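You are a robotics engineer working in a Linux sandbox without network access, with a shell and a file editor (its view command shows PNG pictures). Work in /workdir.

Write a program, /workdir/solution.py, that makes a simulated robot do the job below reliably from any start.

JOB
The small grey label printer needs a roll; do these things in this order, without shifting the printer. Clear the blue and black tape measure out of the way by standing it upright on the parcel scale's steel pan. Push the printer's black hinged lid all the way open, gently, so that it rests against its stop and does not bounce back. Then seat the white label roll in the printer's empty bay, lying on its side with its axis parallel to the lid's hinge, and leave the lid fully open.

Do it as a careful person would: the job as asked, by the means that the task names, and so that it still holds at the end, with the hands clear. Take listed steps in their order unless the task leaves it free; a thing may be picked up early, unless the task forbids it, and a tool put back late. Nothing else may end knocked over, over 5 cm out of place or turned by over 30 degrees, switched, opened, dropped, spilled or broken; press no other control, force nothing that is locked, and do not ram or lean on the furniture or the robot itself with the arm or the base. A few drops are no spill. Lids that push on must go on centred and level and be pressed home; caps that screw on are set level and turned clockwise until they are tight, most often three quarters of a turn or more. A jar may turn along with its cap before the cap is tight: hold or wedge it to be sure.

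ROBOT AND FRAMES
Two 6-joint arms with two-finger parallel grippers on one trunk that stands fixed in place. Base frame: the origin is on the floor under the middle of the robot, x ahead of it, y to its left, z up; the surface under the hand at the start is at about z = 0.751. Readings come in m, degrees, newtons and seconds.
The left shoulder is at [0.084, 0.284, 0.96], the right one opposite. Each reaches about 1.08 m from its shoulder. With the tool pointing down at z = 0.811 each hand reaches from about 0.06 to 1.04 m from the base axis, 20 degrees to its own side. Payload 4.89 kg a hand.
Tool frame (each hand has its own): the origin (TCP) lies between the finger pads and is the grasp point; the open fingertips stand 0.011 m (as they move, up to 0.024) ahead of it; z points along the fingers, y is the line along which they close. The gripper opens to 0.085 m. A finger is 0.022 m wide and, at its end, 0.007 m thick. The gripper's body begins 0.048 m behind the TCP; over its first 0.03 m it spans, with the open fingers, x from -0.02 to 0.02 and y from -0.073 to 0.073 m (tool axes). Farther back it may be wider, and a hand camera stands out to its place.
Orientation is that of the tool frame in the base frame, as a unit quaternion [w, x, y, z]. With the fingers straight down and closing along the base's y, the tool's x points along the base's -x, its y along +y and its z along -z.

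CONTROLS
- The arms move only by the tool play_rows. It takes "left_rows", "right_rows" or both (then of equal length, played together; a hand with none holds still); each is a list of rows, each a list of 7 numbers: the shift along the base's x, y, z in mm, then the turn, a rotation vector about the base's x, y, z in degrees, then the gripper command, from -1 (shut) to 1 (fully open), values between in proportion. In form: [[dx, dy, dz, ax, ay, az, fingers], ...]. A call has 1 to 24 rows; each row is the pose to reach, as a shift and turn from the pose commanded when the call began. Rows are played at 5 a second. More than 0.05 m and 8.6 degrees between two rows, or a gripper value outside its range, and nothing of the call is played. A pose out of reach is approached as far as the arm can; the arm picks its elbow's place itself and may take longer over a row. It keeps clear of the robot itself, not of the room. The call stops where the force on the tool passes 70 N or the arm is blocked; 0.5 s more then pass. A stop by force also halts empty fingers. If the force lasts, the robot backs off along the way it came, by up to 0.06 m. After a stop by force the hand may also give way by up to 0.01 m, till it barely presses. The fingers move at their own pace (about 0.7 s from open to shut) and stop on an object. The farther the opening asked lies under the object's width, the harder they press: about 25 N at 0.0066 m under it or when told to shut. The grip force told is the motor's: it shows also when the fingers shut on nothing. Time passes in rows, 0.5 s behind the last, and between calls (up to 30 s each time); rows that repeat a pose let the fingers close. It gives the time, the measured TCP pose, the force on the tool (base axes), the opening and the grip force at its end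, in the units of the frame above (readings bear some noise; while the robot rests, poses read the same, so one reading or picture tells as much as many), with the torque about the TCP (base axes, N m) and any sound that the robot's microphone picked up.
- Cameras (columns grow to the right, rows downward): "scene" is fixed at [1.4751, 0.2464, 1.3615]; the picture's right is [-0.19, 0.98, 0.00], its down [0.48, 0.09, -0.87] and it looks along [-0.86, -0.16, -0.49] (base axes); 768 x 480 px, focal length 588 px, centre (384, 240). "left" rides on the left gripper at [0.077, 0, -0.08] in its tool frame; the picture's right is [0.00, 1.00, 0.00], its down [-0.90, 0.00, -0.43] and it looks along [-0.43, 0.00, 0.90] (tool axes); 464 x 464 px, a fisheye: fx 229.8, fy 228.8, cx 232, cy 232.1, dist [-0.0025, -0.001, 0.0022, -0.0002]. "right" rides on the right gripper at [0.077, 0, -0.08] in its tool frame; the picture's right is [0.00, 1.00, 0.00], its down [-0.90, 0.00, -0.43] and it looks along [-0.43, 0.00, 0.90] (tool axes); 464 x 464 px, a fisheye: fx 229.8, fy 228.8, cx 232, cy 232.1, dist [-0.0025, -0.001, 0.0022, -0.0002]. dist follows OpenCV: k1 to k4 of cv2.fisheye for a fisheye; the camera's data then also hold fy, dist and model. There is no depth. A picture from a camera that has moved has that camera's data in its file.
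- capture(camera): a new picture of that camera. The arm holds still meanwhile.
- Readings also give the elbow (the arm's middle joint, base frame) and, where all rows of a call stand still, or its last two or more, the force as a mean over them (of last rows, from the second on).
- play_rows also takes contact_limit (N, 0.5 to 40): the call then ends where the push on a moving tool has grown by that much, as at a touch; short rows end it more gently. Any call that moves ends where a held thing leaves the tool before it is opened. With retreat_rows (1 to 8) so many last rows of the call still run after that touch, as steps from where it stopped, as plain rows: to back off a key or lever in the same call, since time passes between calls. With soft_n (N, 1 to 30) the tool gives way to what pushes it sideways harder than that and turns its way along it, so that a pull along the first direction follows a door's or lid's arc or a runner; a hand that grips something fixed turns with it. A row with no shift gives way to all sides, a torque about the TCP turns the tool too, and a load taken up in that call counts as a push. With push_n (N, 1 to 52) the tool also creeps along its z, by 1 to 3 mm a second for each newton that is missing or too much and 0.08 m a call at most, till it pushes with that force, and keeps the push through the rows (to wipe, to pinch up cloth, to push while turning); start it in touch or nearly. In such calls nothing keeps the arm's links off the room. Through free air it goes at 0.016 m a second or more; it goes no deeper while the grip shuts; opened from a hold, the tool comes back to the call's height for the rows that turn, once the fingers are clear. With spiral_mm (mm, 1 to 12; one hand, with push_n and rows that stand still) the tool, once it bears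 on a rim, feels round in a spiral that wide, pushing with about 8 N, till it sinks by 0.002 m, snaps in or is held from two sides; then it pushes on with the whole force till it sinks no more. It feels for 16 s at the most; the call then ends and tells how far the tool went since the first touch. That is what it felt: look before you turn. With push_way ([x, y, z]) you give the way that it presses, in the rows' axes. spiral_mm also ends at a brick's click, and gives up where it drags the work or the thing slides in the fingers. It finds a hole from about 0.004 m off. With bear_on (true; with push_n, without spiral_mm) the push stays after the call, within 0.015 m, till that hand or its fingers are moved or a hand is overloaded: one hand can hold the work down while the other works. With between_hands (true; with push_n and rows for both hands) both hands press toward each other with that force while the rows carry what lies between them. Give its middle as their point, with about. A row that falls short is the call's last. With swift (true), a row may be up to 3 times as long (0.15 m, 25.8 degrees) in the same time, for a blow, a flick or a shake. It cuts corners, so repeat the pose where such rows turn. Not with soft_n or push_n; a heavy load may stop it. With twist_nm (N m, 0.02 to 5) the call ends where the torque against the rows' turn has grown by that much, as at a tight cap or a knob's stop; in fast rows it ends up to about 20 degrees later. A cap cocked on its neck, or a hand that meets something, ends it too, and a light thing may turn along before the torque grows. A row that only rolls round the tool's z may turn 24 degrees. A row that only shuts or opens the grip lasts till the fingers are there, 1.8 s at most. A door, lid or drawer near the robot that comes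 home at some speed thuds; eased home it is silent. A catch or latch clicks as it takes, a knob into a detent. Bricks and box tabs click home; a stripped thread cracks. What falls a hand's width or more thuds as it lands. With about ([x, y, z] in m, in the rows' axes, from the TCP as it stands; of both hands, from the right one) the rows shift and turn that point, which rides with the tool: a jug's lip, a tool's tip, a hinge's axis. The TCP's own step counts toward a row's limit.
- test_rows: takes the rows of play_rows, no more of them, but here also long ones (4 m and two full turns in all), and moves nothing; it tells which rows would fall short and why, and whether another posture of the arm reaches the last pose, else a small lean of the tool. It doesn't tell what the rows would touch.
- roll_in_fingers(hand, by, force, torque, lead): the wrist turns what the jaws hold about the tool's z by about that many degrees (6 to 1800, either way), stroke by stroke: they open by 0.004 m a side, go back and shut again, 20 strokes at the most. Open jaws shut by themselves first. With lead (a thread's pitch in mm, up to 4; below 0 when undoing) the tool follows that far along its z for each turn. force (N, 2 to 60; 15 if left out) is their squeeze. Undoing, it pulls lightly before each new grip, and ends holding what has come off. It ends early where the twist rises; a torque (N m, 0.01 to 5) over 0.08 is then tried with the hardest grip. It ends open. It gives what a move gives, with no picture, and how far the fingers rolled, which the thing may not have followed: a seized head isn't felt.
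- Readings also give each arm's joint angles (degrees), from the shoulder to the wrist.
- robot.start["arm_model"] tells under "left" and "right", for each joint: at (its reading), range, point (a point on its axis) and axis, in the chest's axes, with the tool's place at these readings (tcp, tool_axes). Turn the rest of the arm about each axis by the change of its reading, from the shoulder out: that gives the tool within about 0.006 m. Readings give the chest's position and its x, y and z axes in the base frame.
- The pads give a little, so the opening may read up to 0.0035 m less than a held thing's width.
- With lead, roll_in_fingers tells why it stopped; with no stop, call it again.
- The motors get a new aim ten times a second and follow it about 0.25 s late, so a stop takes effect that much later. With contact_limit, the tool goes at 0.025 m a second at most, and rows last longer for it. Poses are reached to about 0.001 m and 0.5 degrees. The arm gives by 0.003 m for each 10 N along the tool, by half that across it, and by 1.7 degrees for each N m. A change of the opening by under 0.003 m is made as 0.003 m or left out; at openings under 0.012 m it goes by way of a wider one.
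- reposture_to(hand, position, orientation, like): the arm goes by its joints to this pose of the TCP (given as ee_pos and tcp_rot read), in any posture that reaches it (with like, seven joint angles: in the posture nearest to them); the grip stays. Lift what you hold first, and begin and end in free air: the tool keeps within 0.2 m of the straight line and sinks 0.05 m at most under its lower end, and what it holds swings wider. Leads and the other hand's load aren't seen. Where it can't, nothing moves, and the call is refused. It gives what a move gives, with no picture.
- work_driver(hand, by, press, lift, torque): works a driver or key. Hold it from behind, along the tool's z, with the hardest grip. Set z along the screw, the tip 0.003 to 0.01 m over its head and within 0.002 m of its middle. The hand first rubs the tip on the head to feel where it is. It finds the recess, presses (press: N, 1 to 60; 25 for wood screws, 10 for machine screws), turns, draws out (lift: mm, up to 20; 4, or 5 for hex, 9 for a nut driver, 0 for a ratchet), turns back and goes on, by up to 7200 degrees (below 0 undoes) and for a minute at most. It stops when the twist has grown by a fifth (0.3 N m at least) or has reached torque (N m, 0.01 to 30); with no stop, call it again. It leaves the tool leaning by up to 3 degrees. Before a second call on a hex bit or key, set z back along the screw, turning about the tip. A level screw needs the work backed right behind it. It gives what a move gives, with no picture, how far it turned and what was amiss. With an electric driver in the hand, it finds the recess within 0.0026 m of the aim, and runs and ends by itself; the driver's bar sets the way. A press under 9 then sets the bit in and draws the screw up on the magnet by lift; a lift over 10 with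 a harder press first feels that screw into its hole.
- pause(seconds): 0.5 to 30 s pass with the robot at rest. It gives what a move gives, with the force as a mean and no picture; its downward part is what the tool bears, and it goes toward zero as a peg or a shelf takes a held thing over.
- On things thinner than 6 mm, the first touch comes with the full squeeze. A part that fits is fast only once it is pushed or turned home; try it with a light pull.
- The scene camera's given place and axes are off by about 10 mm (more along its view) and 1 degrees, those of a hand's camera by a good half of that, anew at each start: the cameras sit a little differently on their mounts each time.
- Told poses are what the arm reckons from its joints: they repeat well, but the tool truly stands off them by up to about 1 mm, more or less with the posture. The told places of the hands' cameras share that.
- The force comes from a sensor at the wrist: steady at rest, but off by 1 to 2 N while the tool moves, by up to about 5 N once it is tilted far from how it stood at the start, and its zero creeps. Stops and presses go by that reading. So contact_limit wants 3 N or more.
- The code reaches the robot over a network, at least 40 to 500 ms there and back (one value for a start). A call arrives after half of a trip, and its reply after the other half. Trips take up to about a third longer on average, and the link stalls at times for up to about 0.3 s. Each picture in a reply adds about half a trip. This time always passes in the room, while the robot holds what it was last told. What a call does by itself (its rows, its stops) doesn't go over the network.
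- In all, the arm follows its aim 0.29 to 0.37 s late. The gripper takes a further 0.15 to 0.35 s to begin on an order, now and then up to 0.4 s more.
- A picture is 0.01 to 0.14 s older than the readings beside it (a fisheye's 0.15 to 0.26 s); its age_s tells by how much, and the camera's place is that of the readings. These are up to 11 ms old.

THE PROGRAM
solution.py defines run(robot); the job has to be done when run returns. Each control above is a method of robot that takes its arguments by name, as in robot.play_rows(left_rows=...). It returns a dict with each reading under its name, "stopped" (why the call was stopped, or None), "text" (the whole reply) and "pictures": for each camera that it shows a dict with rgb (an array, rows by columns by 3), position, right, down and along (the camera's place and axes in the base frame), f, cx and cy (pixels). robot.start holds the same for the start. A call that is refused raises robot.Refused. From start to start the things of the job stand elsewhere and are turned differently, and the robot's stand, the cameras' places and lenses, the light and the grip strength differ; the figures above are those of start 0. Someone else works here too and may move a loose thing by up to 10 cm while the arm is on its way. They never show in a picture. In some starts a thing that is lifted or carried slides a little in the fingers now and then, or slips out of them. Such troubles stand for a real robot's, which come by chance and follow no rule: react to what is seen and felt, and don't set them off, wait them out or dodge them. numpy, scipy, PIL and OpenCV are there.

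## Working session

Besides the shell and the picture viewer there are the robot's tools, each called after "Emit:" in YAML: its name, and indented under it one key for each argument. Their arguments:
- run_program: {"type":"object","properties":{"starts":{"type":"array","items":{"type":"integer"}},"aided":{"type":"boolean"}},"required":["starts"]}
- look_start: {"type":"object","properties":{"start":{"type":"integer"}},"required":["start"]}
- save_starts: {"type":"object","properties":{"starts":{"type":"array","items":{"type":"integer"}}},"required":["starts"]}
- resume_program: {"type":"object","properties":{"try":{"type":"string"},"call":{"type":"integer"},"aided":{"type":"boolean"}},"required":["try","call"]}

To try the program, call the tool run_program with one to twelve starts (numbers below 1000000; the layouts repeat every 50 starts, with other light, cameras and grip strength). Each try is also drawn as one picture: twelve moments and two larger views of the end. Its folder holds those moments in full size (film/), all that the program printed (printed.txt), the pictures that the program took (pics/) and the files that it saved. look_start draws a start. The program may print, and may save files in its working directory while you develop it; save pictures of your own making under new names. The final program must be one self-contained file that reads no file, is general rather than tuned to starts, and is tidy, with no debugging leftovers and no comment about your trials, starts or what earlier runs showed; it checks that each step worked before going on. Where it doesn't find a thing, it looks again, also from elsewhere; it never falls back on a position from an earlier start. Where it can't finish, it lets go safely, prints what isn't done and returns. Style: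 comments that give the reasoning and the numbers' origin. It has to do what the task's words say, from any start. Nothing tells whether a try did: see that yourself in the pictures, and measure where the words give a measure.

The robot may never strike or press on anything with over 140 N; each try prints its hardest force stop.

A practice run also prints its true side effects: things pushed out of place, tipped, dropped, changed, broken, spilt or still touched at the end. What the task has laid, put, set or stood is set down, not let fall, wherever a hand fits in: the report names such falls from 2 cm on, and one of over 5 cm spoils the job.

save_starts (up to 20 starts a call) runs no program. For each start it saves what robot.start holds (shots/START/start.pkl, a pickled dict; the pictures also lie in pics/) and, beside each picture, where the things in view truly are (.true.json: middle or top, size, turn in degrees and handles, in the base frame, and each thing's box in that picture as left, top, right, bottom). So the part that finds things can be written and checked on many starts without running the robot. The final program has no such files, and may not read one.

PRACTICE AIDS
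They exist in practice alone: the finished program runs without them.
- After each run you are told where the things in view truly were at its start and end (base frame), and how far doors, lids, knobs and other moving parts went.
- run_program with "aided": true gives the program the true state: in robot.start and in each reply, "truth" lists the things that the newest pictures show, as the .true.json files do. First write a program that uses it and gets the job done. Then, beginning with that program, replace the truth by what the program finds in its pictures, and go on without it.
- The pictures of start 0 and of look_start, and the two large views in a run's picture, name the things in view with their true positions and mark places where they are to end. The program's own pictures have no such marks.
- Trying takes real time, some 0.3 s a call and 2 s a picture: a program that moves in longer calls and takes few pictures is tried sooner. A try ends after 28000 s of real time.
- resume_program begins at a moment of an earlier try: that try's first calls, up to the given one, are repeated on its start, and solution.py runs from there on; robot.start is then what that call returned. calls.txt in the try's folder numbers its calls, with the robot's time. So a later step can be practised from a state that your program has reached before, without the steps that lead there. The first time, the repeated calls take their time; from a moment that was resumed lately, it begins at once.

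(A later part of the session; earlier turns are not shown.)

```bash
cd /workdir && ls && cat mk.sh && wc -l src/*.py && cat src/a_head.py src/a_geom.py src/a_model.py
```

```text
b1.py
brief.py
build.sh
calls.py
data.py
dev.py
ed.py
m.png
mk.sh
mkdrop.py
mkreplay.py
mkresume.py
mont.py
o0.txt
o1.txt
off.py
pics
rel.py
runs
shots
solution.py
src
src_v1
src_v2
src_v3
src_v4
src_v5
start0
summ.py
summ2.py
t1.py
t10.py
t11.py
t12.py
t13.py
t14.py
t2.py
t20.py
t21.py
t22.py
t23.py
t24.py
t25.py
t26.py
t27.py
t28.py
t29.py
t3.py
t30.py
t31.py
t32.py
t33.py
t34.py
t4.py
t40.py
t41.py
t42.py
t43.py
t44.py
t45.py
t46.py
t47.py
t48.py
t49.py
t5.py
t50.py
t51.py
t52.py
t53.py
t54.py
t55.py
t56.py
t57.py
t58.py
t59.py
t6.py
t60.py
t61.py
t62.py
t63.py
t64.py
t65.py
t66.py
t7.py
t8.py
t9.py
tapeset.py
v
#!/bin/bash
# ./mk.sh -> dev build; ./mk.sh final -> final build
P="src/a_head.py src/a_geom.py src/a_model.py src/b_see.py src/b_printer.py src/b_things.py src/c_arm.py src/d_move.py src/e_plan.py src/f_job.py"
if [ "$1" = final ]; then cat $P | grep -v 'self\.note(' > solution.py; else cat $P src/z_dev.py $1 > solution.py; fi
python3 -m pyflakes solution.py 2>/dev/null || python3 -c "import ast;ast.parse(open('solution.py').read())"
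    75 src/a_geom.py
     7 src/a_head.py
    63 src/a_model.py
   115 src/b_printer.py
   125 src/b_see.py
   196 src/b_things.py
    96 src/c_arm.py
   179 src/d_move.py
   164 src/e_plan.py
   418 src/f_job.py
   151 src/old_b_see.py
    14 src/x1.py
    28 src/x10.py
    19 src/x2.py
    25 src/x3.py
    22 src/x4.py
    18 src/x5.py
    41 src/x6.py
    11 src/x7.py
    12 src/x8.py
    33 src/x9.py
    42 src/x_common.py
    29 src/y1.py
    50 src/z_dev.py
  1933 total
"""Loads the label printer: the tape measure onto the scale, the lid open, the roll into the bay.

The printer is found by its two coloured keys and measured with a hand camera from several sides,
which also shows how that camera sits. The nearer arm does all the work. Every step begins with a
look: if that shows it done, the next one follows; if not, it is tried from what is seen. So a
thing that was moved or has slipped out is simply found and taken again.
"""
import contextlib
import functools
import itertools

import cv2
import numpy as np
from scipy import ndimage, optimize
from scipy.spatial.transform import Rotation

X, Y, Z = np.eye(3)


# ---------------------------------------------------------------- geometry

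def unit(v):
    return v / np.maximum(np.linalg.norm(v, axis=-1, keepdims=True), 1e-12)


def pose(rot=np.eye(3), at=(0, 0, 0)):
    out = np.eye(4)
    out[:3, :3], out[:3, 3] = rot, at
    return out


def shift(by):
    return pose(at=by)


def turn(axis, degrees):
    return pose(Rotation.from_rotvec(np.radians(degrees) * np.asarray(axis, float)).as_matrix())


def raised(by, place):
    return shift(by * Z) @ place


def about(point, rotation):
    return shift(point) @ rotation @ shift(-np.asarray(point))


def apply(frame, points):
    return np.asarray(points, float) @ frame[:3, :3].T + frame[:3, 3]


def placed(frames, points):
    """The points in each of many frames."""
    return points @ frames[:, :3, :3].transpose(0, 2, 1) + frames[:, None, :3, 3]


def inverse(frame):
    return np.linalg.inv(frame)


def apart(a, b):
    return np.linalg.norm(a[:3, 3] - b[:3, 3])


def turn_between(a, b):
    """Rotation vector (degrees, base axes) that takes pose a's attitude to pose b's."""
    return Rotation.from_matrix(b[:3, :3] @ a[:3, :3].T).as_rotvec(degrees=True)


def line(a, b, step=0.04, step_turn=7.0):
    """Poses on the straight way from a (left out) to b."""
    by, rot = b[:3, 3] - a[:3, 3], turn_between(a, b)
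    n = int(max(np.linalg.norm(by) / step, np.linalg.norm(rot) / step_turn)) + 1
    return [pose((turn(rot, k / n) @ a)[:3, :3], a[:3, 3] + by * k / n) for k in range(1, n + 1)]


def box_gap(points, frame, box):
    """Distance of points from a box (x0, x1, y0, y1, z0, z1) in that frame; below 0 inside."""
    local = (points - frame[:3, 3]) @ frame[:3, :3]
    out = np.maximum(np.array(box[0::2]) - local, local - np.array(box[1::2]))
    return np.linalg.norm(np.maximum(out, 0), axis=-1) + np.minimum(out.max(-1), 0)


# ---------------------------------------------------------------- the things and their sizes
# Sizes (m) are measured from hand camera pictures and by touch. The printer's frame has its origin
# in the middle of the hinge: u runs from the printer's front to the hinge, v along the hinge, z up.

BENCH_Z = 0.751  # about, in the base frame; the survey finds the true height
HINGE_UP, PAN_UP = 0.118, 0.061  # over the bench
TOP_Z, TOP_FRONT, TOP_REAR, TOP_HALF = 0.0055, -0.21, -0.1225, 0.0847  # the white top before the lid
LID_HALF = 0.0845
LID_AJAR, LID_STAYS, LID_STOP = 1.3, 66, 100  # degrees: the middle of the gap over its catch; where friction holds it; its stop
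LID = (-0.1205, 0, -LID_HALF, LID_HALF, -0.005, 0.0045)
RIB_U, RIB_LENGTH, RIB_THICK = -0.1115, 0.06, 0.008  # the low grip on the lid
BOARD = (-0.34, 0.04, -2, 0.33, -HINGE_UP, -0.115)  # the wood on which the printer and the scale stand
PAN = (-0.185, 0.185, -0.13, 0.13, -PAN_UP, 0)
SCALE, PANEL_Z = (-0.195, 0.195, -0.205, 0.135, -PAN_UP, 0), -0.015  # with the panel in front
TAPE_FOOT, TAPE_THICK, TAPE_ACROSS = 0.0335, 0.032, 0.067
ROLL_RADIUS, ROLL_HALF = 0.04, 0.05
ROLL_SEATED = shift((-0.066, 0, -0.059)) @ turn(Z, 90)  # in the bay's cradle
PRINTER = (-0.212, 0.005, -0.085, 0.085, -0.115, TOP_Z)
PRINTER_PARTS = [
    (-0.212, TOP_REAR, -0.085, 0.085, -0.115, TOP_Z), (-0.19, -0.16, -0.06, 0.06, 0, 0.014),  # its front and keys
    (-0.285, -0.21, -0.065, 0.065, -0.115, -0.085),  # its tray
    (TOP_REAR, 0.005, -0.085, 0.085, -0.115, -0.045),  # the bay, up to the tops of the side guides; then its walls
    (TOP_REAR, 0, -0.085, -0.077, -0.115, -0.005), (TOP_REAR, 0, 0.077, 0.085, -0.115, -0.005), (-0.008, 0.005, -0.085, 0.085, -0.115, -0.005)]
# The printer has its fixed place on the packing bench, so the rest of the bench is known from it.
FURNITURE = [
    ("lamp post", (-0.395, -0.36, 0.224, 2, -0.12, 1.5)),  # widened outward, so that no arm reaches round behind it
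    ("lamp switch", (-0.433, -0.395, 0.209, 0.267, 0.232, 0.32)),
    ("shut carton", (0.06, 0.30, -0.635, -0.165, -0.118, 0.133)),
    ("open carton", (-0.34, 0.03, -1.15, -0.56, -0.115, 0.235)),
    ("lamp boxes", (-0.45, -0.36, -1.1, -0.484, -0.118, 0.11)),
    ("socket", (-0.175, -0.065, 0.215, 0.31, -0.115, 0.02)),
    ("bench", (-0.78, 0.42, -2, 0.33, -0.2, -0.115))]


class Room:
    """What the arms have to keep clear of, and what loose things may rest on."""

    def __init__(self):
        self.bench = None  # the printer's frame as first found; it stays if the printer is nudged
        self.printer = None
        self.pan = None
        self.things = {}  # name: (frame, box)

    def swing_lid(self, angle):
        self.things["lid"] = self.printer @ turn(Y, angle if angle > 10 else 0), (*LID[:5], 0.015)  # with its rib

    def obstacles(self):
        if self.bench is None:
            return [("anything on the bench", np.eye(4), (0.2, 2, -2, 2, 0, 1.11))]
        return ([(name, self.bench, box) for name, box in FURNITURE] + [("printer", self.printer, box) for box in PRINTER_PARTS]
                + [(name, *thing) for name, thing in self.things.items()])

    def clearance(self, points):
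        return np.min([box_gap(points, frame, box) for _, frame, box in self.obstacles()], 0)

    def floor(self, points):
        """The height of the top that lies under each point."""
        height = np.full(points.shape[:-1], self.bench[2, 3] - HINGE_UP)
        for frame, box in ((self.bench, BOARD), (self.pan, (*SCALE[:5], PANEL_Z)), (self.pan, PAN), (self.printer, PRINTER)):
            if frame is not None:
                height = np.where(box_gap(points, frame, (*box[:4], -9, 9)) < 0, frame[2, 3] + box[5], height)
        return height
```

```bash
cd /workdir && cat src/b_see.py src/b_printer.py
```

```text
# ---------------------------------------------------------------- pictures

class Quirks:
    """What is learnt about a camera on the way."""

    def __init__(self):
        self.mount = np.zeros(6)  # how it sits off its told place: turn and shift, in its own axes
        self.white = np.ones(3)  # the colour that it gives to white


class View:
    """A picture with its camera."""

    def __init__(self, picture, quirks):
        self.quirks = quirks
        self.rgb = np.asarray(picture["rgb"], np.float32)
        self.smooth = cv2.GaussianBlur(self.rgb, (0, 0), 0.8)
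        axes = np.array([picture[k] for k in ("right", "down", "along")]).T
        self.told = pose(Rotation.from_matrix(axes).as_matrix(), picture["position"])
        self.focal = np.array([picture["f"], picture.get("fy", picture["f"])])
        self.centre = np.array([picture["cx"], picture["cy"]]) - 0.5
        self.dist = picture["dist"] if picture.get("model") == "fisheye" else None

    @property
    def camera(self):
        mount = self.quirks.mount
        return self.told @ pose(Rotation.from_rotvec(mount[:3]).as_matrix(), mount[3:])

    @property
    def eye(self):
        return self.camera[:3, 3]

    def _stretch(self, angle):
        return 1 + sum(k * angle ** (2 * n + 2) for n, k in enumerate(self.dist))

    def project(self, points):
        camera = self.camera
        local = (points - camera[:3, 3]) @ camera[:3, :3]
        if self.dist is None:
            scale = 1 / np.maximum(local[..., 2:], 1e-3)
        else:
            off = np.linalg.norm(local[..., :2], axis=-1, keepdims=True) + 1e-12
            angle = np.arctan2(off, local[..., 2:])
            scale = angle * self._stretch(angle) / off
        return self.centre + self.focal * scale * local[..., :2]

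    def rays(self, pixels):
        flat = (np.asarray(pixels, float) - self.centre) / self.focal
        off = np.linalg.norm(flat, axis=-1, keepdims=True) + 1e-12
        angle = np.arctan(off) if self.dist is None else off / self._stretch(off / self._stretch(off))
        return np.concatenate([flat / off * np.sin(angle), np.cos(angle)], -1) @ self.camera[:3, :3].T

    def on_level(self, pixels, height):
        """Where the pixels' rays meet the level plane at that height."""
        rays, eye = self.rays(pixels), self.eye
        return eye + rays * (height - eye[2]) / np.minimum(rays[..., 2:], -1e-3)

    def inside(self, pixels):
        """Whether the pixels show the room, and neither the lens's rim nor the gripper."""
        rows, columns = self.rgb.shape[:2]
        ok = (pixels > 1).all(-1) & (pixels < (columns - 2, rows - 2)).all(-1)
        if self.dist is None:
            return ok
        across, down = np.moveaxis((pixels - self.centre) / self.focal, -1, 0)
        gripper = down > np.where(abs(across) > 0.3, 0.17, 0.63)  # the open fingers, and the palm between them
        return ok & ~gripper & (np.hypot(across, down) < 1.03)

    def sample(self, pixels, image=None):
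        image = self.smooth if image is None else image
        at = np.moveaxis(pixels[..., ::-1], -1, 0)
        if image.ndim == 2:
            return ndimage.map_coordinates(image, at, order=1, mode="nearest")
        return np.stack([self.sample(pixels, image[..., k]) for k in range(image.shape[2])], -1)

    def colour(self, points):
        return self.sample(self.project(points))

    def tint(self, channel):
        """How far that colour channel stands over the other two, as a share of it."""
        image = self.smooth / self.quirks.white
        return (image[..., channel] - np.delete(image, channel, -1).max(-1)) / (image[..., channel] + 15)


def blobs(mask, least):
    """The middles and areas (pixels) of the convex hulls of the mask's patches."""
    found = []
    for outline in cv2.findContours(mask.astype(np.uint8), cv2.RETR_LIST, cv2.CHAIN_APPROX_NONE)[0]:
        m = cv2.moments(cv2.convexHull(outline))
        if m["m00"] >= least and cv2.contourArea(outline, oriented=True) <= 0:  # not a hole
            found.append((np.array([m["m10"], m["m01"]]) / m["m00"], m["m00"]))
    return found


def grid(xs, ys, z):
    return np.array([(x, y, z) for x in xs for y in ys])


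def contrast(view, image, inner, outer):
    """By what share the image is brighter at the inner points than at the outer ones; 0 where out of sight."""
    pixels = view.project(np.array([inner, outer]))
    levels = view.sample(pixels, image)
    return (levels[0] - levels[1]) / (levels.max(0) + 40) * view.inside(pixels[1])


def find_edge(view, image, points, darkward, reach):
    """Near each of a row of points: the pixel where the image falls most steeply, going darkward.

    Also tells which of them are sure, and the image's level on the bright side.
    """
    pixels = view.project(points)
    normal = unit(np.gradient(pixels, axis=0)[:, ::-1] * (1, -1))
    normal *= np.sign(((view.project(points + 0.001 * darkward) - pixels) * normal).sum(-1, keepdims=True))
    offsets = np.arange(-reach - 1, reach + 1.01, 0.25)
    track = pixels[:, None] + offsets[:, None] * normal[:, None]
    level = view.sample(track, image)
    fall = -4 * ndimage.gaussian_filter1d(level, 2.5, axis=1, order=1, mode="nearest")
    peak = fall.argmax(1)
    sure = (fall.max(1) > 0.035 * level[:, 0] + 1) & (abs(offsets[peak]) < reach) & view.inside(track).all(1)
    return track[np.arange(len(peak)), peak], sure, level[:, 0]


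def line_misses(view, ends, pixels):
    """By how many pixels these lie off the straight line through the two points."""
    return view.rays(pixels) @ unit(np.cross(*(ends - view.eye))) * view.focal[0]

# ---------------------------------------------------------------- finding the printer and the scale

MOUNT_SPREAD = np.array([0.008] * 3 + [0.005] * 3)  # how far off a hand camera may sit (rad, m)
KEYS = np.array([(-0.175, -0.045, 0.0095), (-0.175, 0.045, 0.009)])  # the red switch, the green button
SCALE_SWITCH = np.array([0.127, -0.164, -0.011])  # red as well; from the pan's middle


def key_blobs(view):
    return blobs(view.tint(0) > 0.27, 3), blobs(view.tint(1) > 0.085, 3)


def spot_printer(view, height=BENCH_Z + HINGE_UP):
    """The printer's frame at that height, and its merit (0 if it is not seen).

    Of all red and green blobs that lie the right distance apart, that pair counts which sits on a
    white top before a dark lid.
    """
    top = np.r_[grid((-0.145, -0.135), np.linspace(-0.065, 0.065, 7), TOP_Z), grid((-0.19, -0.175, -0.16), (-0.012, 0, 0.012), TOP_Z)]
    lid = grid((-0.10, -0.07, -0.04), (-0.06, -0.03, 0, 0.03, 0.06), TOP_Z)
    places = [[view.on_level(c, height + key[2]) for c, _ in found] for found, key in zip(key_blobs(view), KEYS)]
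    best = None, 0
    for red, green in itertools.product(*places):
        ratio = complex(*(green - red)[:2]) / complex(*(KEYS[1] - KEYS[0])[:2])
        if abs(abs(ratio) - 1) > 0.155:
            continue
        frame = shift((red + green) / 2) @ turn(Z, np.angle(ratio, deg=True)) @ shift(-KEYS.mean(0))
        light, shade = (view.colour(apply(frame, points)) for points in (top, lid))
        level = np.percentile(light.min(-1), 75)
        merit = min(np.mean((light.min(-1) > 0.68 * light.max(-1)) & (light.min(-1) > max(0.75 * level, 50))),
                    np.mean(shade.mean(-1) < 0.7 * level))
        if merit > max(best[1], 0.55):
            best = frame, merit
    return best


def top_colour(view, printer):
    """How white looks in this view."""
    return np.median(view.colour(apply(printer, grid([-0.14], np.linspace(-0.06, 0.06, 7), TOP_Z))), 0)


def spot_pan(view, height):
    """Of all pans that have their switch on a red blob: that whose bright steel shows the most of
    its outline, and the share that it shows."""
    rim = np.r_[grid(PAN[0:2], np.linspace(-0.11, 0.11, 8), 0), grid(np.linspace(-0.165, 0.165, 12), PAN[2:4], 0)]
    outward = 0.015 * np.trunc(rim / (PAN[1], PAN[3], 1))
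    turns = np.array([turn(Z, yaw) @ shift(-SCALE_SWITCH) for yaw in range(0, 360, 2)])
    best = None, 0
    for middle, _ in key_blobs(view)[0]:
        frames = shift(view.on_level(middle, height + SCALE_SWITCH[2])) @ turns
        brighter = contrast(view, view.smooth.min(-1), placed(frames, rim - outward), placed(frames, rim + outward))
        shares = np.minimum(brighter / 0.3, 1).mean(1)
        if shares.max() > best[1]:
            best = frames[shares.argmax()], shares.max()
    return best


def printer_marks(view, frame, slack):
    """What a view shows of the printer within slack (m) of that frame: its keys and its white top's edges."""
    scale = view.focal[0] / np.linalg.norm(apply(frame, KEYS.mean(0)) - view.eye)
    keys = []
    for key, found in zip(KEYS, key_blobs(view)):
        at = view.project(apply(frame, key))
        near = [(area, c) for c, area in found if np.linalg.norm(c - at) < scale * (slack + 0.004) + 1]
        if near and view.inside(at + 0.018 * scale * unit(at - view.centre)):
            keys.append((key, max(near, key=lambda n: n[0])[1]))
    corners = np.array([(TOP_FRONT, -TOP_HALF, TOP_Z), (TOP_REAR, -TOP_HALF, TOP_Z), (TOP_REAR, TOP_HALF, TOP_Z), (TOP_FRONT, TOP_HALF, TOP_Z)])
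    edges = []
    if slack < 0.01:
        for a, b in zip(corners, np.roll(corners, -1, 0)):
            points = apply(frame, np.linspace(a, b, 16)[1:-1])
            outward = frame[:3, :3] @ np.cross(unit(b - a), Z)
            pixels, sure, bright = find_edge(view, view.smooth.min(-1), points, outward, max(slack * scale, 2.5))
            sure &= bright > 0.7 * np.percentile(bright, 80)  # not where something hides the white
            if sure.sum() > 3:
                edges.append((a, b, pixels[sure]))
    return keys, edges


def printer_misses(view, frame, marks):
    """By how many pixels the marks miss a printer that stands in that frame."""
    keys, edges = marks
    out = [1.5 * (view.project(apply(frame, key)) - pixel) for key, pixel in keys]
    out += [line_misses(view, apply(frame, [a, b]), pixels) for a, b, pixels in edges]
    return np.concatenate(out) if out else np.zeros(0)


def fit_printer(views, frame, free):
    """Refines the printer's frame, looking for its marks ever nearer to where they are due.

    free picks what may change, of: the camera's mount (0 to 5; changed in place), the printer's
    height (6), place (7, 8) and turn (9). Also tells how many marks then fit to within a pixel.
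    """
    mount = views[0].quirks.mount
    first = np.r_[mount, np.zeros(4)]

    def moved(values):
        state = first.copy()
        state[free] = values
        mount[:] = state[:6]
        return frame @ shift(state[[7, 8, 6]]) @ turn(Z, 100 * state[9])

    def misses(values, marks):
        trial = moved(values)
        return np.concatenate([printer_misses(view, trial, shown) for view, shown in zip(views, marks)])

    def costs(change, marks, leniency):  # marks far off count less, and what the marks leave open stays as it is
        off = misses(values + change, marks)
        return np.r_[off / (1 + off ** 2) ** leniency, 0.5 * mount / MOUNT_SPREAD, 10 * change]

    values = first[free]
    for slack, leniency in ((0.02, 0.25), (0.007, 0.35), (0.004, 0.4), (0.002, 0.4)):
        marks = [printer_marks(view, moved(values), slack) for view in views]
        values = values + optimize.least_squares(costs, 0 * values, args=(marks, leniency), x_scale=0.004, max_nfev=40).x
    return moved(values), np.sum(abs(misses(values, marks)) < 1)
```

```bash
cd /workdir && cat src/b_things.py
```

```text
# ---------------------------------------------------------------- finding the loose things and the lid

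ROUND = np.radians(np.arange(0, 360, 15))
# Stages of a search: how many tries, and how far they scatter (m, degrees).
ROUGH = (500, 0.016, 180), (150, 0.008, 14), (150, 0.005, 9), (150, 0.003, 5)
TUMBLED = (5000, 0.014, 100), (2000, 0.008, 25), (1500, 0.005, 15), (1000, 0.004, 10), (500, 0.003, 7)
TWIN = (100, 0.002, 8), (100, 0.002, 6), (100, 0.0015, 4)
FINE = (150, 0.004, 7), (150, 0.003, 5), (150, 0.002, 3), (150, 0.0012, 2), (150, 0.0007, 1.2), (150, 0.0004, 0.7)


def corners(box):
    return np.array(list(itertools.product(box[0:2], box[2:4], box[4:6])))


def outline_contrast(view, image, bodies, margin):
    """For each convex body (given by its corners): the contrast across its outline, a margin (m) to either side."""
    rays = bodies - view.eye
    middle = rays.mean(1, keepdims=True)
    ahead, distance = unit(middle), np.linalg.norm(middle, axis=-1, keepdims=True)
    rays = rays * distance / np.maximum((rays * ahead).sum(-1, keepdims=True), 0.01)
    right = unit(np.cross(view.camera[:3, 1], ahead))
    ways = np.cos(ROUND)[:, None] * right + np.sin(ROUND)[:, None] * np.cross(ahead, right)
    hull = np.take_along_axis(rays, (ways @ rays.transpose(0, 2, 1)).argmax(-1)[..., None], 1)
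    sides = np.roll(hull, -1, 1) - hull
    points = view.eye + hull + np.linspace(0.1, 0.9, 4)[:, None, None, None] * sides
    outward = unit(np.cross(sides, ahead)) * np.maximum(margin, 1.5 * distance / view.focal[0])  # edges are 3 pixels soft
    return np.average(contrast(view, image, points - outward, points + outward).mean(0), 1, np.linalg.norm(sides, axis=-1))


def lid_angle(view, printer):
    """The angle at which the lid's outline is darkest against its surroundings, and its face nowhere white."""
    angles = np.arange(0, LID_STOP + 6, 0.5)
    frames = np.array([printer @ turn(Y, angle) for angle in angles])
    face = view.colour(placed(frames, grid(np.linspace(-0.11, -0.01, 9), np.linspace(-0.078, 0.078, 13), 0))).min(-1)
    brighter = outline_contrast(view, view.smooth.max(-1), placed(frames, corners(LID)), 0.003)
    return angles[np.argmin(brighter + 0.5 * np.mean(face > 0.55 * np.median(top_colour(view, printer)), 1))]


class Thing:
    """A loose thing, found by trying out frames for its model in the pictures.

    Each kind tells which pixels have its colour and how high its middle rests, rates frames against
    each other, and gives a frame its merit, where 1 is just good enough. floor tells the height of
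    what lies under a point; without it the thing may hang or lean in any way.
    """

    def refine(self, views, frames, stages, floor=None):
        """Shifts and turns one frame or several at random, ever less, going on from the best tries each time."""
        dice = np.random.default_rng(0)
        frames = frames.reshape(-1, 4, 4)
        for count, spread, swing in stages:
            tries = frames[np.arange(count) % len(frames)]
            shifts, turns = dice.normal(size=(2, count, 3)) * (np.arange(count) >= len(frames))[:, None]
            tries[:, :3, 3] += spread * shifts
            tries[:, :3, :3] = Rotation.from_rotvec(swing * turns * (Z if floor else 1), degrees=True).as_matrix() @ tries[:, :3, :3]
            if floor:
                tries[:, 2, 3] = floor(tries[:, :3, 3]) + self.height(frames[0])
            frames = tries[np.argsort(-sum(self.rate(view, tries, spread) for view in views))[:6 + count // 70]]
        return frames[0]

    def seeds(self, views, floor, around, within):
        """Points in space at which all views show a patch of its colour and of about its size."""
        steps = np.arange(-within - 0.06, within + 0.06, 0.004)
        points = np.stack(np.meshgrid(steps, steps, [0.04] if len(views) == 1 else np.arange(0.03, 0.14, 0.015)), -1)
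        near = np.linalg.norm(points[..., :2], axis=-1) < within
        points[..., :2] += around[:2]
        points[..., 2] += floor(points)
        patch = np.inf
        for view in views:
            pixels = view.project(points)
            plan = view.sample(pixels, self.colour(view)) * view.inside(pixels)
            patch = np.minimum(patch, ndimage.gaussian_filter(plan, (4, 4, 0)) - ndimage.gaussian_filter(plan, (12, 12, 0)))
        peaks = (patch == ndimage.maximum_filter(patch, (15, 15, 5))) & (patch > max(1e-3, 0.1 * patch[near].max())) & near
        return points[peaks][np.argsort(-patch[peaks])[:6 // len(views)]]

    def spot(self, views, floor, around, within):
        """Its frame, if the views show it no farther than that from a point; else None."""
        seeds = self.seeds(views, floor, around, within)

        def merit(frame):
            merits = [self.merit(view, frame) for view in views]
            return min(np.mean(merits), 1.6 * min(merits))

        def rating(frame):
            return sum(self.rate(view, frame[None], 0.002)[0] for view in views)

        frames = [self.refine(views, shift(seed) @ rest, ROUGH, floor) for seed in seeds for rest in self.rests]
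        frames = [self.refine(views, frame, FINE, floor) for frame in sorted(frames, key=merit)[-3:]]
        if len(views) == 1:
            return max((f for f in frames if merit(f) >= 0.8), key=merit, default=None)
        found = [(rating(f), f) for f in frames]
        for seed in seeds:
            leaning = self.refine(views, shift(seed), TUMBLED)
            leaning = self.refine(views, max((self.refine(views, leaning @ twin, TWIN) for twin in self.twins), key=rating), FINE)
            found.append((0.85 * rating(leaning), leaning))  # free to move in more ways, it has to fit clearly better
        return max((f for f in found if merit(f[1]) >= 1), key=lambda f: f[0], default=(0, None))[1]


class Tape(Thing):
    """Its frame has x along its length toward the hook, y through its faces and z up from its foot.

    The black case is round above and square below. Each face bears a blue disc of 54 mm, one
    with a black label, one with a steel clip; a blue slider sits on the rim.
    """

    name, radius = "tape measure", 0.047
    box = (-0.036, 0.036, -0.017, 0.017, -TAPE_FOOT, TAPE_FOOT)
    rests = np.eye(4), turn(X, 90), turn(X, -90), turn(Y, 101), turn(Y, -101)  # on its foot, a face or a flank
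    twins = [turn(Y, pitch) @ turn(Z, flip) for pitch in range(0, 360, 30) for flip in (0, 180)]
    case = np.array([(0.034 * np.cos(a) - 0.001, y, 0.0445 * np.sin(a) - 0.012) for y in (-0.015, 0.015) for a in ROUND[:13]]
                    + [(x, y, -0.032) for y in (-0.015, 0.015) for x in (-0.035, 0.033)])

    def __init__(self):
        step, skin = 0.0045, []  # patches: place, normal times area, and whether blue or black
        for x, z, side in itertools.product(*[step * np.arange(-7, 8)] * 2, (-1, 1)):
            label = side < 0 and abs(x) < 0.0195 and abs(z) < 0.0115
            clip = side > 0 and abs(x) < 0.01 and z > -0.02
            if np.hypot(x, z) < 0.032:
                skin.append((x, 0.017 * side, z, *(side * step ** 2 * Y), np.hypot(x, z) < 0.0272 and not (label or clip)))
        for angle, y in itertools.product(range(-176, 180, 8), step * np.arange(-2.5, 3)):
            out, slider = apply(turn(Y, angle), Z), 30 < angle < 57 and abs(y) < 0.008
            skin.append((*((0.035 if slider else 0.032) * out + y * Y), *(step ** 2 * out), slider))
        for angle, side in itertools.product(range(0, 360, 10), (-1, 1)):  # the discs' bevels show even edge-on
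            out = apply(turn(Y, angle), Z)
            skin.append((*(0.026 * out + 0.017 * side * Y), *(step ** 2 * (0.3 * out + 0.6 * side * Y)), True))
        skin = np.array(skin)
        self.points, self.normals, self.blue = skin[:, :3] - 0.0015 * X, skin[:, 3:6], skin[:, 6] > 0

    @classmethod
    def height(cls, frame):
        return 0.0015 - (cls.case @ frame[2, :3]).min()  # the case's outline lies inside its rounded edges

    @staticmethod
    @functools.lru_cache(maxsize=4)
    def colour(view):
        """How surely each pixel is its blue: the measure is about 0.3 there, and under 0.1 on grey and on the cyan mat."""
        red, green, blue = np.moveaxis(view.smooth / view.quirks.white, -1, 0)
        return np.interp((blue - green - 0.3 * abs(green - red)) / (blue + 15), (0.11, 0.22), (0, 1))

    def areas(self, view, frames):
        """Pixels that should be blue and are; that should be blue; and that should be black but are blue."""
        points = placed(frames, self.points)
        sight, pixels = view.eye - points, view.project(points)
        facing = (self.normals @ frames[:, :3, :3].transpose(0, 2, 1) * sight).sum(-1)
        area = np.maximum(facing, 0) * view.focal[0] ** 2 / np.linalg.norm(sight, axis=-1) ** 3 * view.inside(pixels)
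        blue = area * view.sample(pixels, self.colour(view))
        return blue[:, self.blue].sum(1), area[:, self.blue].sum(1), blue[:, ~self.blue].sum(1)

    def darkness(self, view, frames, margin):
        return -outline_contrast(view, view.smooth[..., 1], placed(frames, self.case), margin)

    def rate(self, view, frames, spread):
        right, due, wrong = self.areas(view, frames)
        unit_area = 0.0005 * (view.focal[0] / np.linalg.norm(frames[0, :3, 3] - view.eye)) ** 2
        return (2 * right - 0.7 * due - 0.5 * wrong) / unit_area + 3 * self.darkness(view, frames, spread)

    def merit(self, view, frame):
        right, due, wrong = self.areas(view, frame[None])
        return float(((right - 0.5 * wrong) / (due + 20) + self.darkness(view, frame[None], 0.002))[0]) / 0.5


class Roll(Thing):
    """Its frame has x along its axis."""

    name, radius = "roll", 0.064
    box = (-ROLL_HALF, ROLL_HALF, -ROLL_RADIUS, ROLL_RADIUS, -ROLL_RADIUS, ROLL_RADIUS)
    rests = np.eye(4), turn(Y, 90)
    twins = np.eye(4), turn(Y, 90), turn(Z, 90)
    rims = np.array([(x, ROLL_RADIUS * np.cos(a), ROLL_RADIUS * np.sin(a)) for x in (-ROLL_HALF, ROLL_HALF) for a in ROUND])

    @staticmethod
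    def height(frame):
        return ROLL_HALF * abs(frame[2, 0]) + ROLL_RADIUS * np.hypot(*frame[2, 1:3])

    @staticmethod
    @functools.lru_cache(maxsize=4)
    def colour(view):
        return view.smooth.min(-1)

    def rate(self, view, frames, spread):
        return outline_contrast(view, self.colour(view), placed(frames, self.rims), spread)

    def merit(self, view, frame):
        return float(self.rate(view, frame[None], 0.002)[0]) / 0.3

    def is_seated(self, views, printer):
        """Whether it lies level in the cradle, between the side guides and along the hinge."""
        seat = printer @ ROLL_SEATED
        roll = self.refine(views, seat, ROUGH[1:] + FINE, lambda points: seat[2, 3] - ROLL_RADIUS)
        crown = apply(seat, grid(np.linspace(-0.04, 0.04, 9), (-0.02, 0, 0.02), 0.036))
        # Its crown is about 0.65 times as bright as the printer's top, the empty bay 0.07 times.
        # The bay's walls may hide half of its outline.
        seen = any(np.percentile(view.colour(crown) / top_colour(view, printer), 10) > 0.3 and self.merit(view, roll) > 0.6 for view in views)
        return seen and apart(roll, seat) < 0.01 and abs(roll[:3, 0] @ seat[:3, 0]) > 0.995
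```

```bash
cd /workdir && cat src/f_job.py
```

```text
# ---------------------------------------------------------------- the job

TRIES = 20  # at one step; a thing that is moved or slips out costs one


class Job:
    def __init__(self, robot):
        self.robot, self.room = robot, Room()
        self.hands = left, right = [Hand(robot, side, self.room) for side in ("left", "right")]
        left.other, right.other = right, left
        self.hand = left
        self.quirks = {name: Quirks() for name in ("scene", "left", "right")}
        self.tape, self.roll = Tape(), Roll()
        self.last_seen = {}  # by a loose thing's name: where it was last seen, put or lost
        self.lid_touched = self.stop_felt = False

    # ------------------------------------------------------------ looking

    def view(self, camera=None):
        camera = camera or self.hand.side
        return View(self.robot.capture(camera=camera)["pictures"][camera], self.quirks[camera])

    def look(self, target, distance, earlier, least=0.025):
        """A view of the target, unlike those from the earlier poses; its own pose is added to them."""
        hand = self.hand
        hand.travel((place for farther in (0, 0.06, 0.12)
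                     for _, (place,), _ in hand.ranked(viewpoints(target, distance + farther, earlier), least=least)[:16:4]), OPEN)
        earlier.append(hand.aim)
        return self.view()

    def find_printer(self):
        """A first guess of its frame, from the start's pictures or else from looks round high over the bench."""
        views = {name: View(picture, self.quirks[name]) for name, picture in self.robot.start["pictures"].items()}
        lookouts = [(hand, shift((x, y * side, 1.25)) @ turn(Z, heading) @ turn(Y, -25) @ turn(Z, 90 * side) @ DOWN)
                    for heading in (20, -20) for hand, side, x, y in ((self.hands[1], -1, 0.45, 0.12), (self.hands[0], 1, 0.35, 0.15))]
        while True:
            # The hand cameras are nearer and better placed than the scene camera, so they go first.
            guesses = [(name != "scene", merit, frame) for name, view in views.items() for frame, merit in [spot_printer(view)] if merit]
            if guesses:
                self.room.printer = self.room.bench = max(guesses, key=lambda guess: guess[:2])[2]
                return
            if not lookouts:
                raise Failed("the printer is not to be seen")
            hand, place = lookouts.pop(0)
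            hand.travel([place])
            views = {name: self.view(name) for name in (hand.side, "scene")}

    def choose_hand(self):
        """The arm nearer to the printer does the job; the other draws back."""
        rib = apply(self.room.printer, (RIB_U, 0, 0))
        self.hand = min(self.hands, key=lambda hand: np.linalg.norm(hand.arm.base - rib))
        self.draw_back(self.hand.other)

    def draw_back(self, hand):
        """High up and out to its own side. Where there is no way, the hand may as well stay."""
        side = np.sign(hand.arm.base[1])
        rests = [(0.05 * (0.5 - y), [shift((x, side * y, 1.24)) @ DOWN], None) for x in (0.3, 0.42) for y in (0.2, 0.3, 0.4, 0.5)]
        with contextlib.suppress(Failed):
            hand.travel([rest for _, (rest,), _ in hand.ranked(rests, least=0.04)], OPEN)

    def survey(self):
        """Views from several sides fix the printer, and how the camera sits, to under a millimetre."""
        room = self.room
        room.things[Tape.name] = room.printer, (*LID[:4], 0, 0.08)  # until it is seen: anywhere on the lid
        views, places = [], []
        for aside, distance in ((0, 0.2), (0, 0.15), (-0.07, 0.13), (0.07, 0.13), (0, 0.13), (-0.05, 0.15), (0.05, 0.15), (0, 0.17)):
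            view = self.look(apply(room.printer, (-0.16, aside, 0)), distance, places, least=0.03 if views else 0.05)
            view.quirks.mount[:] = 0  # each fit begins anew, so that a poor one does not mislead the next
            guess, merit = spot_printer(view)
            if not merit:  # glare can hide the keys
                continue
            views.append(view)
            room.printer, fitting = fit_printer(views, guess, slice(0, 10))
            room.bench = room.printer
            self.note("survey", fitting)
            if fitting > 260:  # of 60 marks a view
                white = np.median([top_colour(view, room.printer) for view in views], 0)
                views[0].quirks.white = white / white.mean()
                return
        raise Failed("the printer's outline does not fit its pictures")

    def check_printer(self, earlier):
        """Looks whether the printer still stands where it did. Gives the view and the lid's angle."""
        room = self.room
        for _ in range(4):
            view = self.look(apply(room.printer, (-0.09, 0, 0.02)), 0.17, earlier)
            for guess in (room.printer, spot_printer(view, room.printer[2, 3])[0]):
                frame, fitting = (None, 0) if guess is None else fit_printer([view], guess, slice(7, 10))
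                if fitting > 38:
                    if abs(apply(frame - room.printer, corners(LID))).max() > 0.0015:  # less is this one view's error
                        room.printer = frame
                    angle = lid_angle(view, frame)
                    room.swing_lid(angle)
                    self.note("check", fitting, angle)
                    return view, angle
        raise Failed("the printer's outline does not fit its pictures")

    def find_pan(self):
        room, places = self.room, []
        for u, v in ((-0.2, -0.33), (-0.3, -0.3), (-0.12, -0.3), (-0.2, -0.42), (-0.2, -0.2), (-0.35, -0.38), (-0.5, -0.3)):
            target = apply(room.bench, (u, v, PAN_UP - HINGE_UP))
            pan, merit = spot_pan(self.look(target, 0.27, places), target[2])
            self.note("pan", merit, frame=pan, name="scale platter")
            if merit > max(0.58 - 0.02 * len(places), 0.45):  # true pans show 0.45 to 0.9 of their outline, false ones under 0.4
                room.pan, room.things["scale"] = pan, (pan, SCALE)
                return
        raise Failed("the scale's pan is not to be seen")

    def locate(self, thing, likely):
        """The thing's frame, and three views that agree on it.

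        Looks where it was last, or else at the likely place, and then all over the bench.
        """
        room, overviews = self.room, []
        last = self.last_seen.get(thing.name, likely)
        tour = apply(room.bench, [(u, v, -0.06) for u, v in ((-0.18, -0.33), (-0.5, -0.3), (-0.45, 0), (-0.15, 0.08), (0.1, 0), (-0.6, -0.55))])
        for target in (last, last, *tour) * 2:
            with contextlib.suppress(Failed):  # a place that the arm cannot look at is passed over
                views = [self.look(target, 0.22, overviews)]
                glimpse, places = thing.spot(views, room.floor, target, 0.35), overviews[-1:]
                self.note("glimpse", frame=glimpse, name=thing.name, views=views, thing=thing)
                while glimpse is not None and len(views) < 5:
                    views.append(self.look(glimpse[:3, 3], 0.14, places))
                    frame = thing.spot(views[-3:], room.floor, glimpse[:3, 3], 0.15) if len(views) > 2 else None
                    if len(views) > 2: self.note("found", frame=frame, name=thing.name, views=views[-3:], thing=thing)
                    if frame is not None:
                        self.remember(thing, frame)
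                        return frame, views[-3:]
        raise Stuck("the %s is not to be seen" % thing.name)

    def remember(self, thing, frame):
        self.room.things[thing.name] = frame, thing.box
        self.last_seen[thing.name] = frame[:3, 3]

    # ------------------------------------------------------------ taking and setting down

    def plan(self, thing, grasps, placings, least):
        """The best way to take the thing that leaves that much room and can end in one of the placings, or None."""
        hand, plans, holds = self.hand, [], set()
        for cost, taking, (hold, width) in hand.ranked(grasps, [thing.name], least):
            if hold.tobytes() not in holds and all(cost < total for total, _ in plans):
                holds.add(hold.tobytes())
                onward = hand.ranked(placings(hand, hold), (thing.name, "printer", "lid"), start=taking[1])
                plans += [(cost + more, (taking, width, placing, end)) for more, placing, end in onward[:1]]
        return min(plans, key=lambda plan: plan[0])[1] if plans else None

    def move(self, thing, frame, views, grasps, placings, put, stopovers):
        """One try at bringing the thing to its place. If no hold that it offers will do for that,
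        it is laid down in a way that offers a better one. The caller looks what came of it."""
        hand, grasps = self.hand, list(grasps)
        # In a tight spot, the 5 mm are given up by which the balls overstate the gripper; it feels its way in.
        for least, (onward, put) in itertools.product((0.002, -0.005), ((placings, put), (stopovers, self.set_down))):
            plan = self.plan(thing, grasps, onward, least)
            if plan:
                break
        else:
            raise Failed("the arm has no room or reach to take the %s" % thing.name)
        taking, width, placing, end = plan
        try:
            self.take(thing, frame, views, taking, width)
            hand.carry(placing[0])
            put(*placing[1:])
            self.remember(thing, end)
        finally:
            if hand.load:
                self.put_back(thing, taking)

    def take(self, thing, frame, views, taking, width):
        """Picks the thing up, if a last look from just above still shows it there."""
        hand, room = self.hand, self.room
        hand.travel(taking[:1], OPEN)
        view = self.view()
        resting = abs(frame[2, 3] - thing.height(frame) - room.floor(frame[:3, 3])) < 1e-6
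        better = thing.refine([*views, view, view], frame, FINE, room.floor if resting else None)
        self.note("near", frame=better, name=thing.name, views=[view], thing=thing)
        if thing.merit(view, better) < 0.8 or apart(better, frame) > 0.008:
            raise Failed("the %s has moved" % thing.name)
        near, grasp, lifted = better @ inverse(frame) @ taking
        hand.go(near)
        if not hand.touch(grasp, 0.005, 4) or apart(hand.pose, grasp) < 0.003:
            hand.set_grip(SHUT)
            hand.load = (inverse(grasp) @ better)[:3, 3], thing.radius, width
        self.note("grip", np.degrees(np.arccos(-grasp[2, 2])))
        if not hand.holds():
            hand.set_grip(OPEN)
            hand.go(near)
            raise Failed("the fingers did not get round the %s" % thing.name)
        del room.things[thing.name]
        hand.go(lifted, 0.01)

    def set_down(self, down, away):
        """Lets go only once the thing is felt to stand."""
        hand = self.hand
        if not hand.touch(raised(-0.015, down), 0.002):
            raise Failed("nothing is felt under the load")
        self.note("down", (hand.pose - down)[2, 3])
        hand.set_grip(OPEN)
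        hand.go(raised(max((hand.pose - down)[2, 3], 0), away))

    def put_back(self, thing, taking):
        """After a carry that failed: what is still held goes back where it was taken from."""
        hand = self.hand
        near, grasp, lifted = taking
        with contextlib.suppress(Failed):
            if hand.holds():
                hand.carry(lifted)
                self.set_down(grasp, near)
        self.let_go()
        under = hand.pose[:3, 3] * (1, 1, 0) + (self.room.floor(hand.pose[:3, 3]) + 0.04) * Z
        self.remember(thing, shift(under))

    def let_go(self):
        """Lowers what is still held onto whatever is under it, opens the fingers and draws them back."""
        hand = self.hand
        if hand.load:
            with contextlib.suppress(Failed):
                if hand.holds():
                    hand.touch(raised(-0.3, hand.aim), 0.004)
            hand.set_grip(OPEN)
            hand.touch(hand.aim @ shift(-0.05 * Z), 0.005, 6)

    # ------------------------------------------------------------ the tape measure

    def clear_tape(self):
        room = self.room
        self.find_pan()
        tape, views = self.locate(self.tape, apply(room.printer, (-0.06, 0, 0.04)))
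        # Within 18 degrees of upright it can only be standing on its foot; 45 mm is more than half its length.
        if tape[2, 2] > 0.95 and box_gap(tape[:3, 3], room.pan, (*PAN[:4], -1, 0.1)) < -0.045:
            return True
        self.move(self.tape, tape, views, tape_grasps(tape), tape_placings, self.set_down, tape_stopovers)
        return False

    # ------------------------------------------------------------ the lid

    def unlatch(self):
        """Prises the lid out of its catch, which then holds it ajar."""
        hand, room = self.hand, self.room
        _, (above, pinch, *_), _ = first(hand.ranked(rib_levers(room.printer), ("printer", "lid"), least=0), "take the lid by its rib")
        hand.travel([above], jaws(0.07))
        hand.touch(raised(0.004, pinch), 0.005, 4)
        if not hand.touch(raised(-0.01, pinch), 0.001, 8 if self.lid_touched else 3):  # a lid left ajar is pressed shut first
            hand.go(above)
            raise Failed("the printer's top is not felt")
        error = (hand.pose - pinch)[2, 3] - (tip(RIB_LENGTH) - tip(hand.gap)) * pinch[2, 2]
        self.note("touch", error, np.degrees(np.arccos(-pinch[2, 2])))
        pinch = raised(error, pinch)
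        if not self.lid_touched:  # touch gives the height better than pictures do
            rise = error - hand.gap * abs(pinch[2, 1])  # where the hand leans, the other finger touched first
            room.printer, room.bench = raised(rise, room.printer), raised(rise, room.bench)
        self.lid_touched = True
        for angle in ROCKS:
            far = raised(0.001, rocked(room.printer, pinch, angle))
            hand.go(pinch)
            hand.set_grip(SHUT)
            hand.play(line(pinch, far, step_turn=4.1) + [far] * 2 + [raised(0.003, far)] * 3)
            self.note("rocked")
            pull = hand.force[2]
            hand.set_grip(jaws(0.074))
            self.note("let go", hand.force[2] - pull)
            if hand.force[2] - pull < 4:  # that last lift takes up to 3.4 N with a free lid, 5 N or more with a caught one
                break
        hand.go(raised(0.024, far))

    def find_gap(self, hook):
        """Feels at three heights for the gap under the lid that is ajar. Leaves the fingertip's
        corner where it gets in deepest, and tells how deep that is."""
        hand = self.hand

        def probe(angle):
            hand.go(hook(angle, -0.002))
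            hand.touch(hook(angle, 0.005), 0.0005)
            self.note("probe", angle, (hand.pose - hook(angle, 0))[:3, 3] @ (hook(angle, 1) - hook(angle, 0))[:3, 3])
            return (hand.pose - hook(angle, 0))[:3, 3] @ (hook(angle, 1) - hook(angle, 0))[:3, 3]

        depths = {angle: probe(angle) for angle in (LID_AJAR + 0.45, LID_AJAR - 0.45, LID_AJAR)}
        best, depth = max(depths, key=depths.get), depths[LID_AJAR]
        for _ in range(3):
            if depth < depths[best] - 0.0003:
                depth = probe(best)
        if depths[best] < 0.0009:  # against a shut lid the pad gives by about 0.6 mm
            hand.go(hook(LID_AJAR, -0.012))
            hand.go(raised(0.035, hand.aim))
            raise Failed("the lid has not come out of its catch")
        return depth

    def sweep_lid(self, start):
        """Gets a fingertip under the lid's edge at that angle, swings the lid up, and eases it against its stop."""
        hand, printer = self.hand, self.room.printer
        self.stop_felt = False
        _, _, hook = first(hand.ranked(lid_sweeps(printer), ("printer", "lid")), "lift the lid")
        hand.travel([raised(0.035, hook(start, -0.012))], OPEN)
        hand.go(hook(start, -0.012))
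        way = []
        if start == LID_AJAR:
            # The corner lifts the lid till that stays up by itself, and drops back to get a deeper hold in free air.
            depth = self.find_gap(hook)
            self.note("entry", depth, hook.args[1:3], np.ravel(hook.args[3:]))
            way = [hook(a, depth + np.interp(a, (5, 15, 45), (0, 0.001, 0.003))) for a in np.arange(start, LID_STAYS, 2)]
            way += [hook(LID_STAYS - back, depth + 0.002) for back in (2, 4, 6)]
            start = LID_STAYS - 8
        way += [hook(a, 0.012) for a in np.r_[start:LID_STOP - 5:2, LID_STOP - 5]]
        stopped = hand.play(way, contact_limit=6)
        self.note("arc %s" % stopped)
        if not stopped:
            free = hand.feel()
            for angle in np.arange(LID_STOP - 4.5, LID_STOP + 4, 0.5):
                hand.play([hook(angle, 0.012)] * 3)
                if (free - hand.force) @ printer[:3, 0] > 2:  # the printer would slide at 8 N
                    self.stop_felt = True
                    break
            self.note("stop", angle)
            hand.go(hook(LID_STOP - 5, 0.012), 0.002)
        hand.go(hand.aim @ shift(-0.05 * Z))

    def open_lid(self):
        """A picture may be off by 8 degrees, so that the lid lies at its stop has to be felt as well."""
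        angle = self.check_printer([])[1]
        if self.stop_felt and angle > LID_STOP - 10:
            return True
        if angle < 20:
            self.unlatch()
        self.sweep_lid(LID_AJAR if angle < 20 else min(angle, LID_STOP) - 15)
        self.room.swing_lid(LID_STOP)
        return False

    # ------------------------------------------------------------ the roll

    def lower_into_bay(self, seat, above):
        """The side guides leave under 10 mm at each end; if the roll lands on one or on the rim, it is tried a little aside."""
        hand = self.hand
        hand.carry(above)
        for aside in ((0, 0), (0, 0.005), (0, -0.005), (-0.004, 0), (0.004, 0), (0, 0.012), (0, -0.012)):
            place = shift(self.room.printer[:3, :2] @ aside) @ seat
            hand.go(raised(0.06, place), 0.01)
            hand.touch(place, 0.004, 3.5)
            self.note("seat", (hand.pose - seat)[2, 3])
            if (hand.pose - place)[2, 3] < 0.003:
                hand.set_grip(jaws(hand.gap + 0.004))  # the bay has no room for more
                hand.go(raised(0.045, place), 0.01)
                hand.go(above, grip=OPEN)
                return
        hand.go(raised(0.06, place), 0.01)
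        hand.go(above)
        raise Failed("the roll does not go down into the bay")

    def look_into_bay(self):
        """From two sides, and from two more if in doubt: whether the roll is seated; else its frame, if it
        has fallen in askew; and the views."""
        room, views, places = self.room, [], []
        while len(views) < 4:
            views.append(self.check_printer(places)[0])
            if len(views) > 1: self.note("bay", frame=self.room.printer @ ROLL_SEATED, name="roll", views=views, thing=self.roll)
            if len(views) > 1 and self.roll.is_seated(views, room.printer):
                return True, None, views
        roll = self.roll.refine(views, raised(0.03, room.printer @ ROLL_SEATED), TUMBLED + FINE)
        self.note("askew", frame=roll, name="roll", views=views, thing=self.roll)
        seen = np.mean([self.roll.merit(view, roll) for view in views]) > 0.8
        return False, roll if seen else None, views

    def seat_roll(self):
        room, roll = self.room, None
        if Roll.name in self.last_seen:  # after a try
            if box_gap(self.last_seen[Roll.name], room.printer, PRINTER) < 0.1:
                seated, roll, views = self.look_into_bay()
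                if seated:
                    self.remember(self.roll, room.printer @ ROLL_SEATED)
                    return True
            self.see_through(self.open_lid)  # what went wrong may have moved the lid or the printer
        if roll is None:
            roll, views = self.locate(self.roll, apply(room.bench, (-0.5, -0.2, -0.03)))
        self.remember(self.roll, roll)
        self.move(self.roll, roll, views, roll_grasps(roll), roll_placings, self.lower_into_bay, roll_stopovers)
        return False

    # ------------------------------------------------------------ all of it

    def get_bearings(self):
        if self.room.printer is None:
            self.find_printer()
            self.note("first")
            self.choose_hand()
        self.survey()
        return True

    def see_through(self, step):
        """A step looks whether it is done and tells so; if it is not, it makes one try."""
        trouble = "it does not stay as it is put"
        for _ in range(TRIES):
            try:
                if step():
                    return
            except (Failed, self.robot.Refused) as mishap:
                trouble = str(mishap)
                self.note("TROUBLE %s" % trouble)
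        raise Stuck(trouble)

    def run(self):
        steps = [("stand the tape measure on the pan", self.clear_tape), ("open the lid", self.open_lid), ("seat the roll", self.seat_roll)]
        undone = {name for name, _ in steps}
        try:
            self.see_through(self.get_bearings)
            for name, step in steps + steps[1::-1]:  # at the end, the earlier steps must still hold
                undone.add(name)
                self.see_through(step)
                undone.remove(name)
        except Stuck as trouble:
            print("Giving up: %s. Not done: %s." % (trouble, "; ".join(name for name, _ in steps if name in undone)))
        with contextlib.suppress(self.robot.Refused):
            self.let_go()
            self.draw_back(self.hand)
        self.note("end")


def run(robot):
    Job(robot).run()
```

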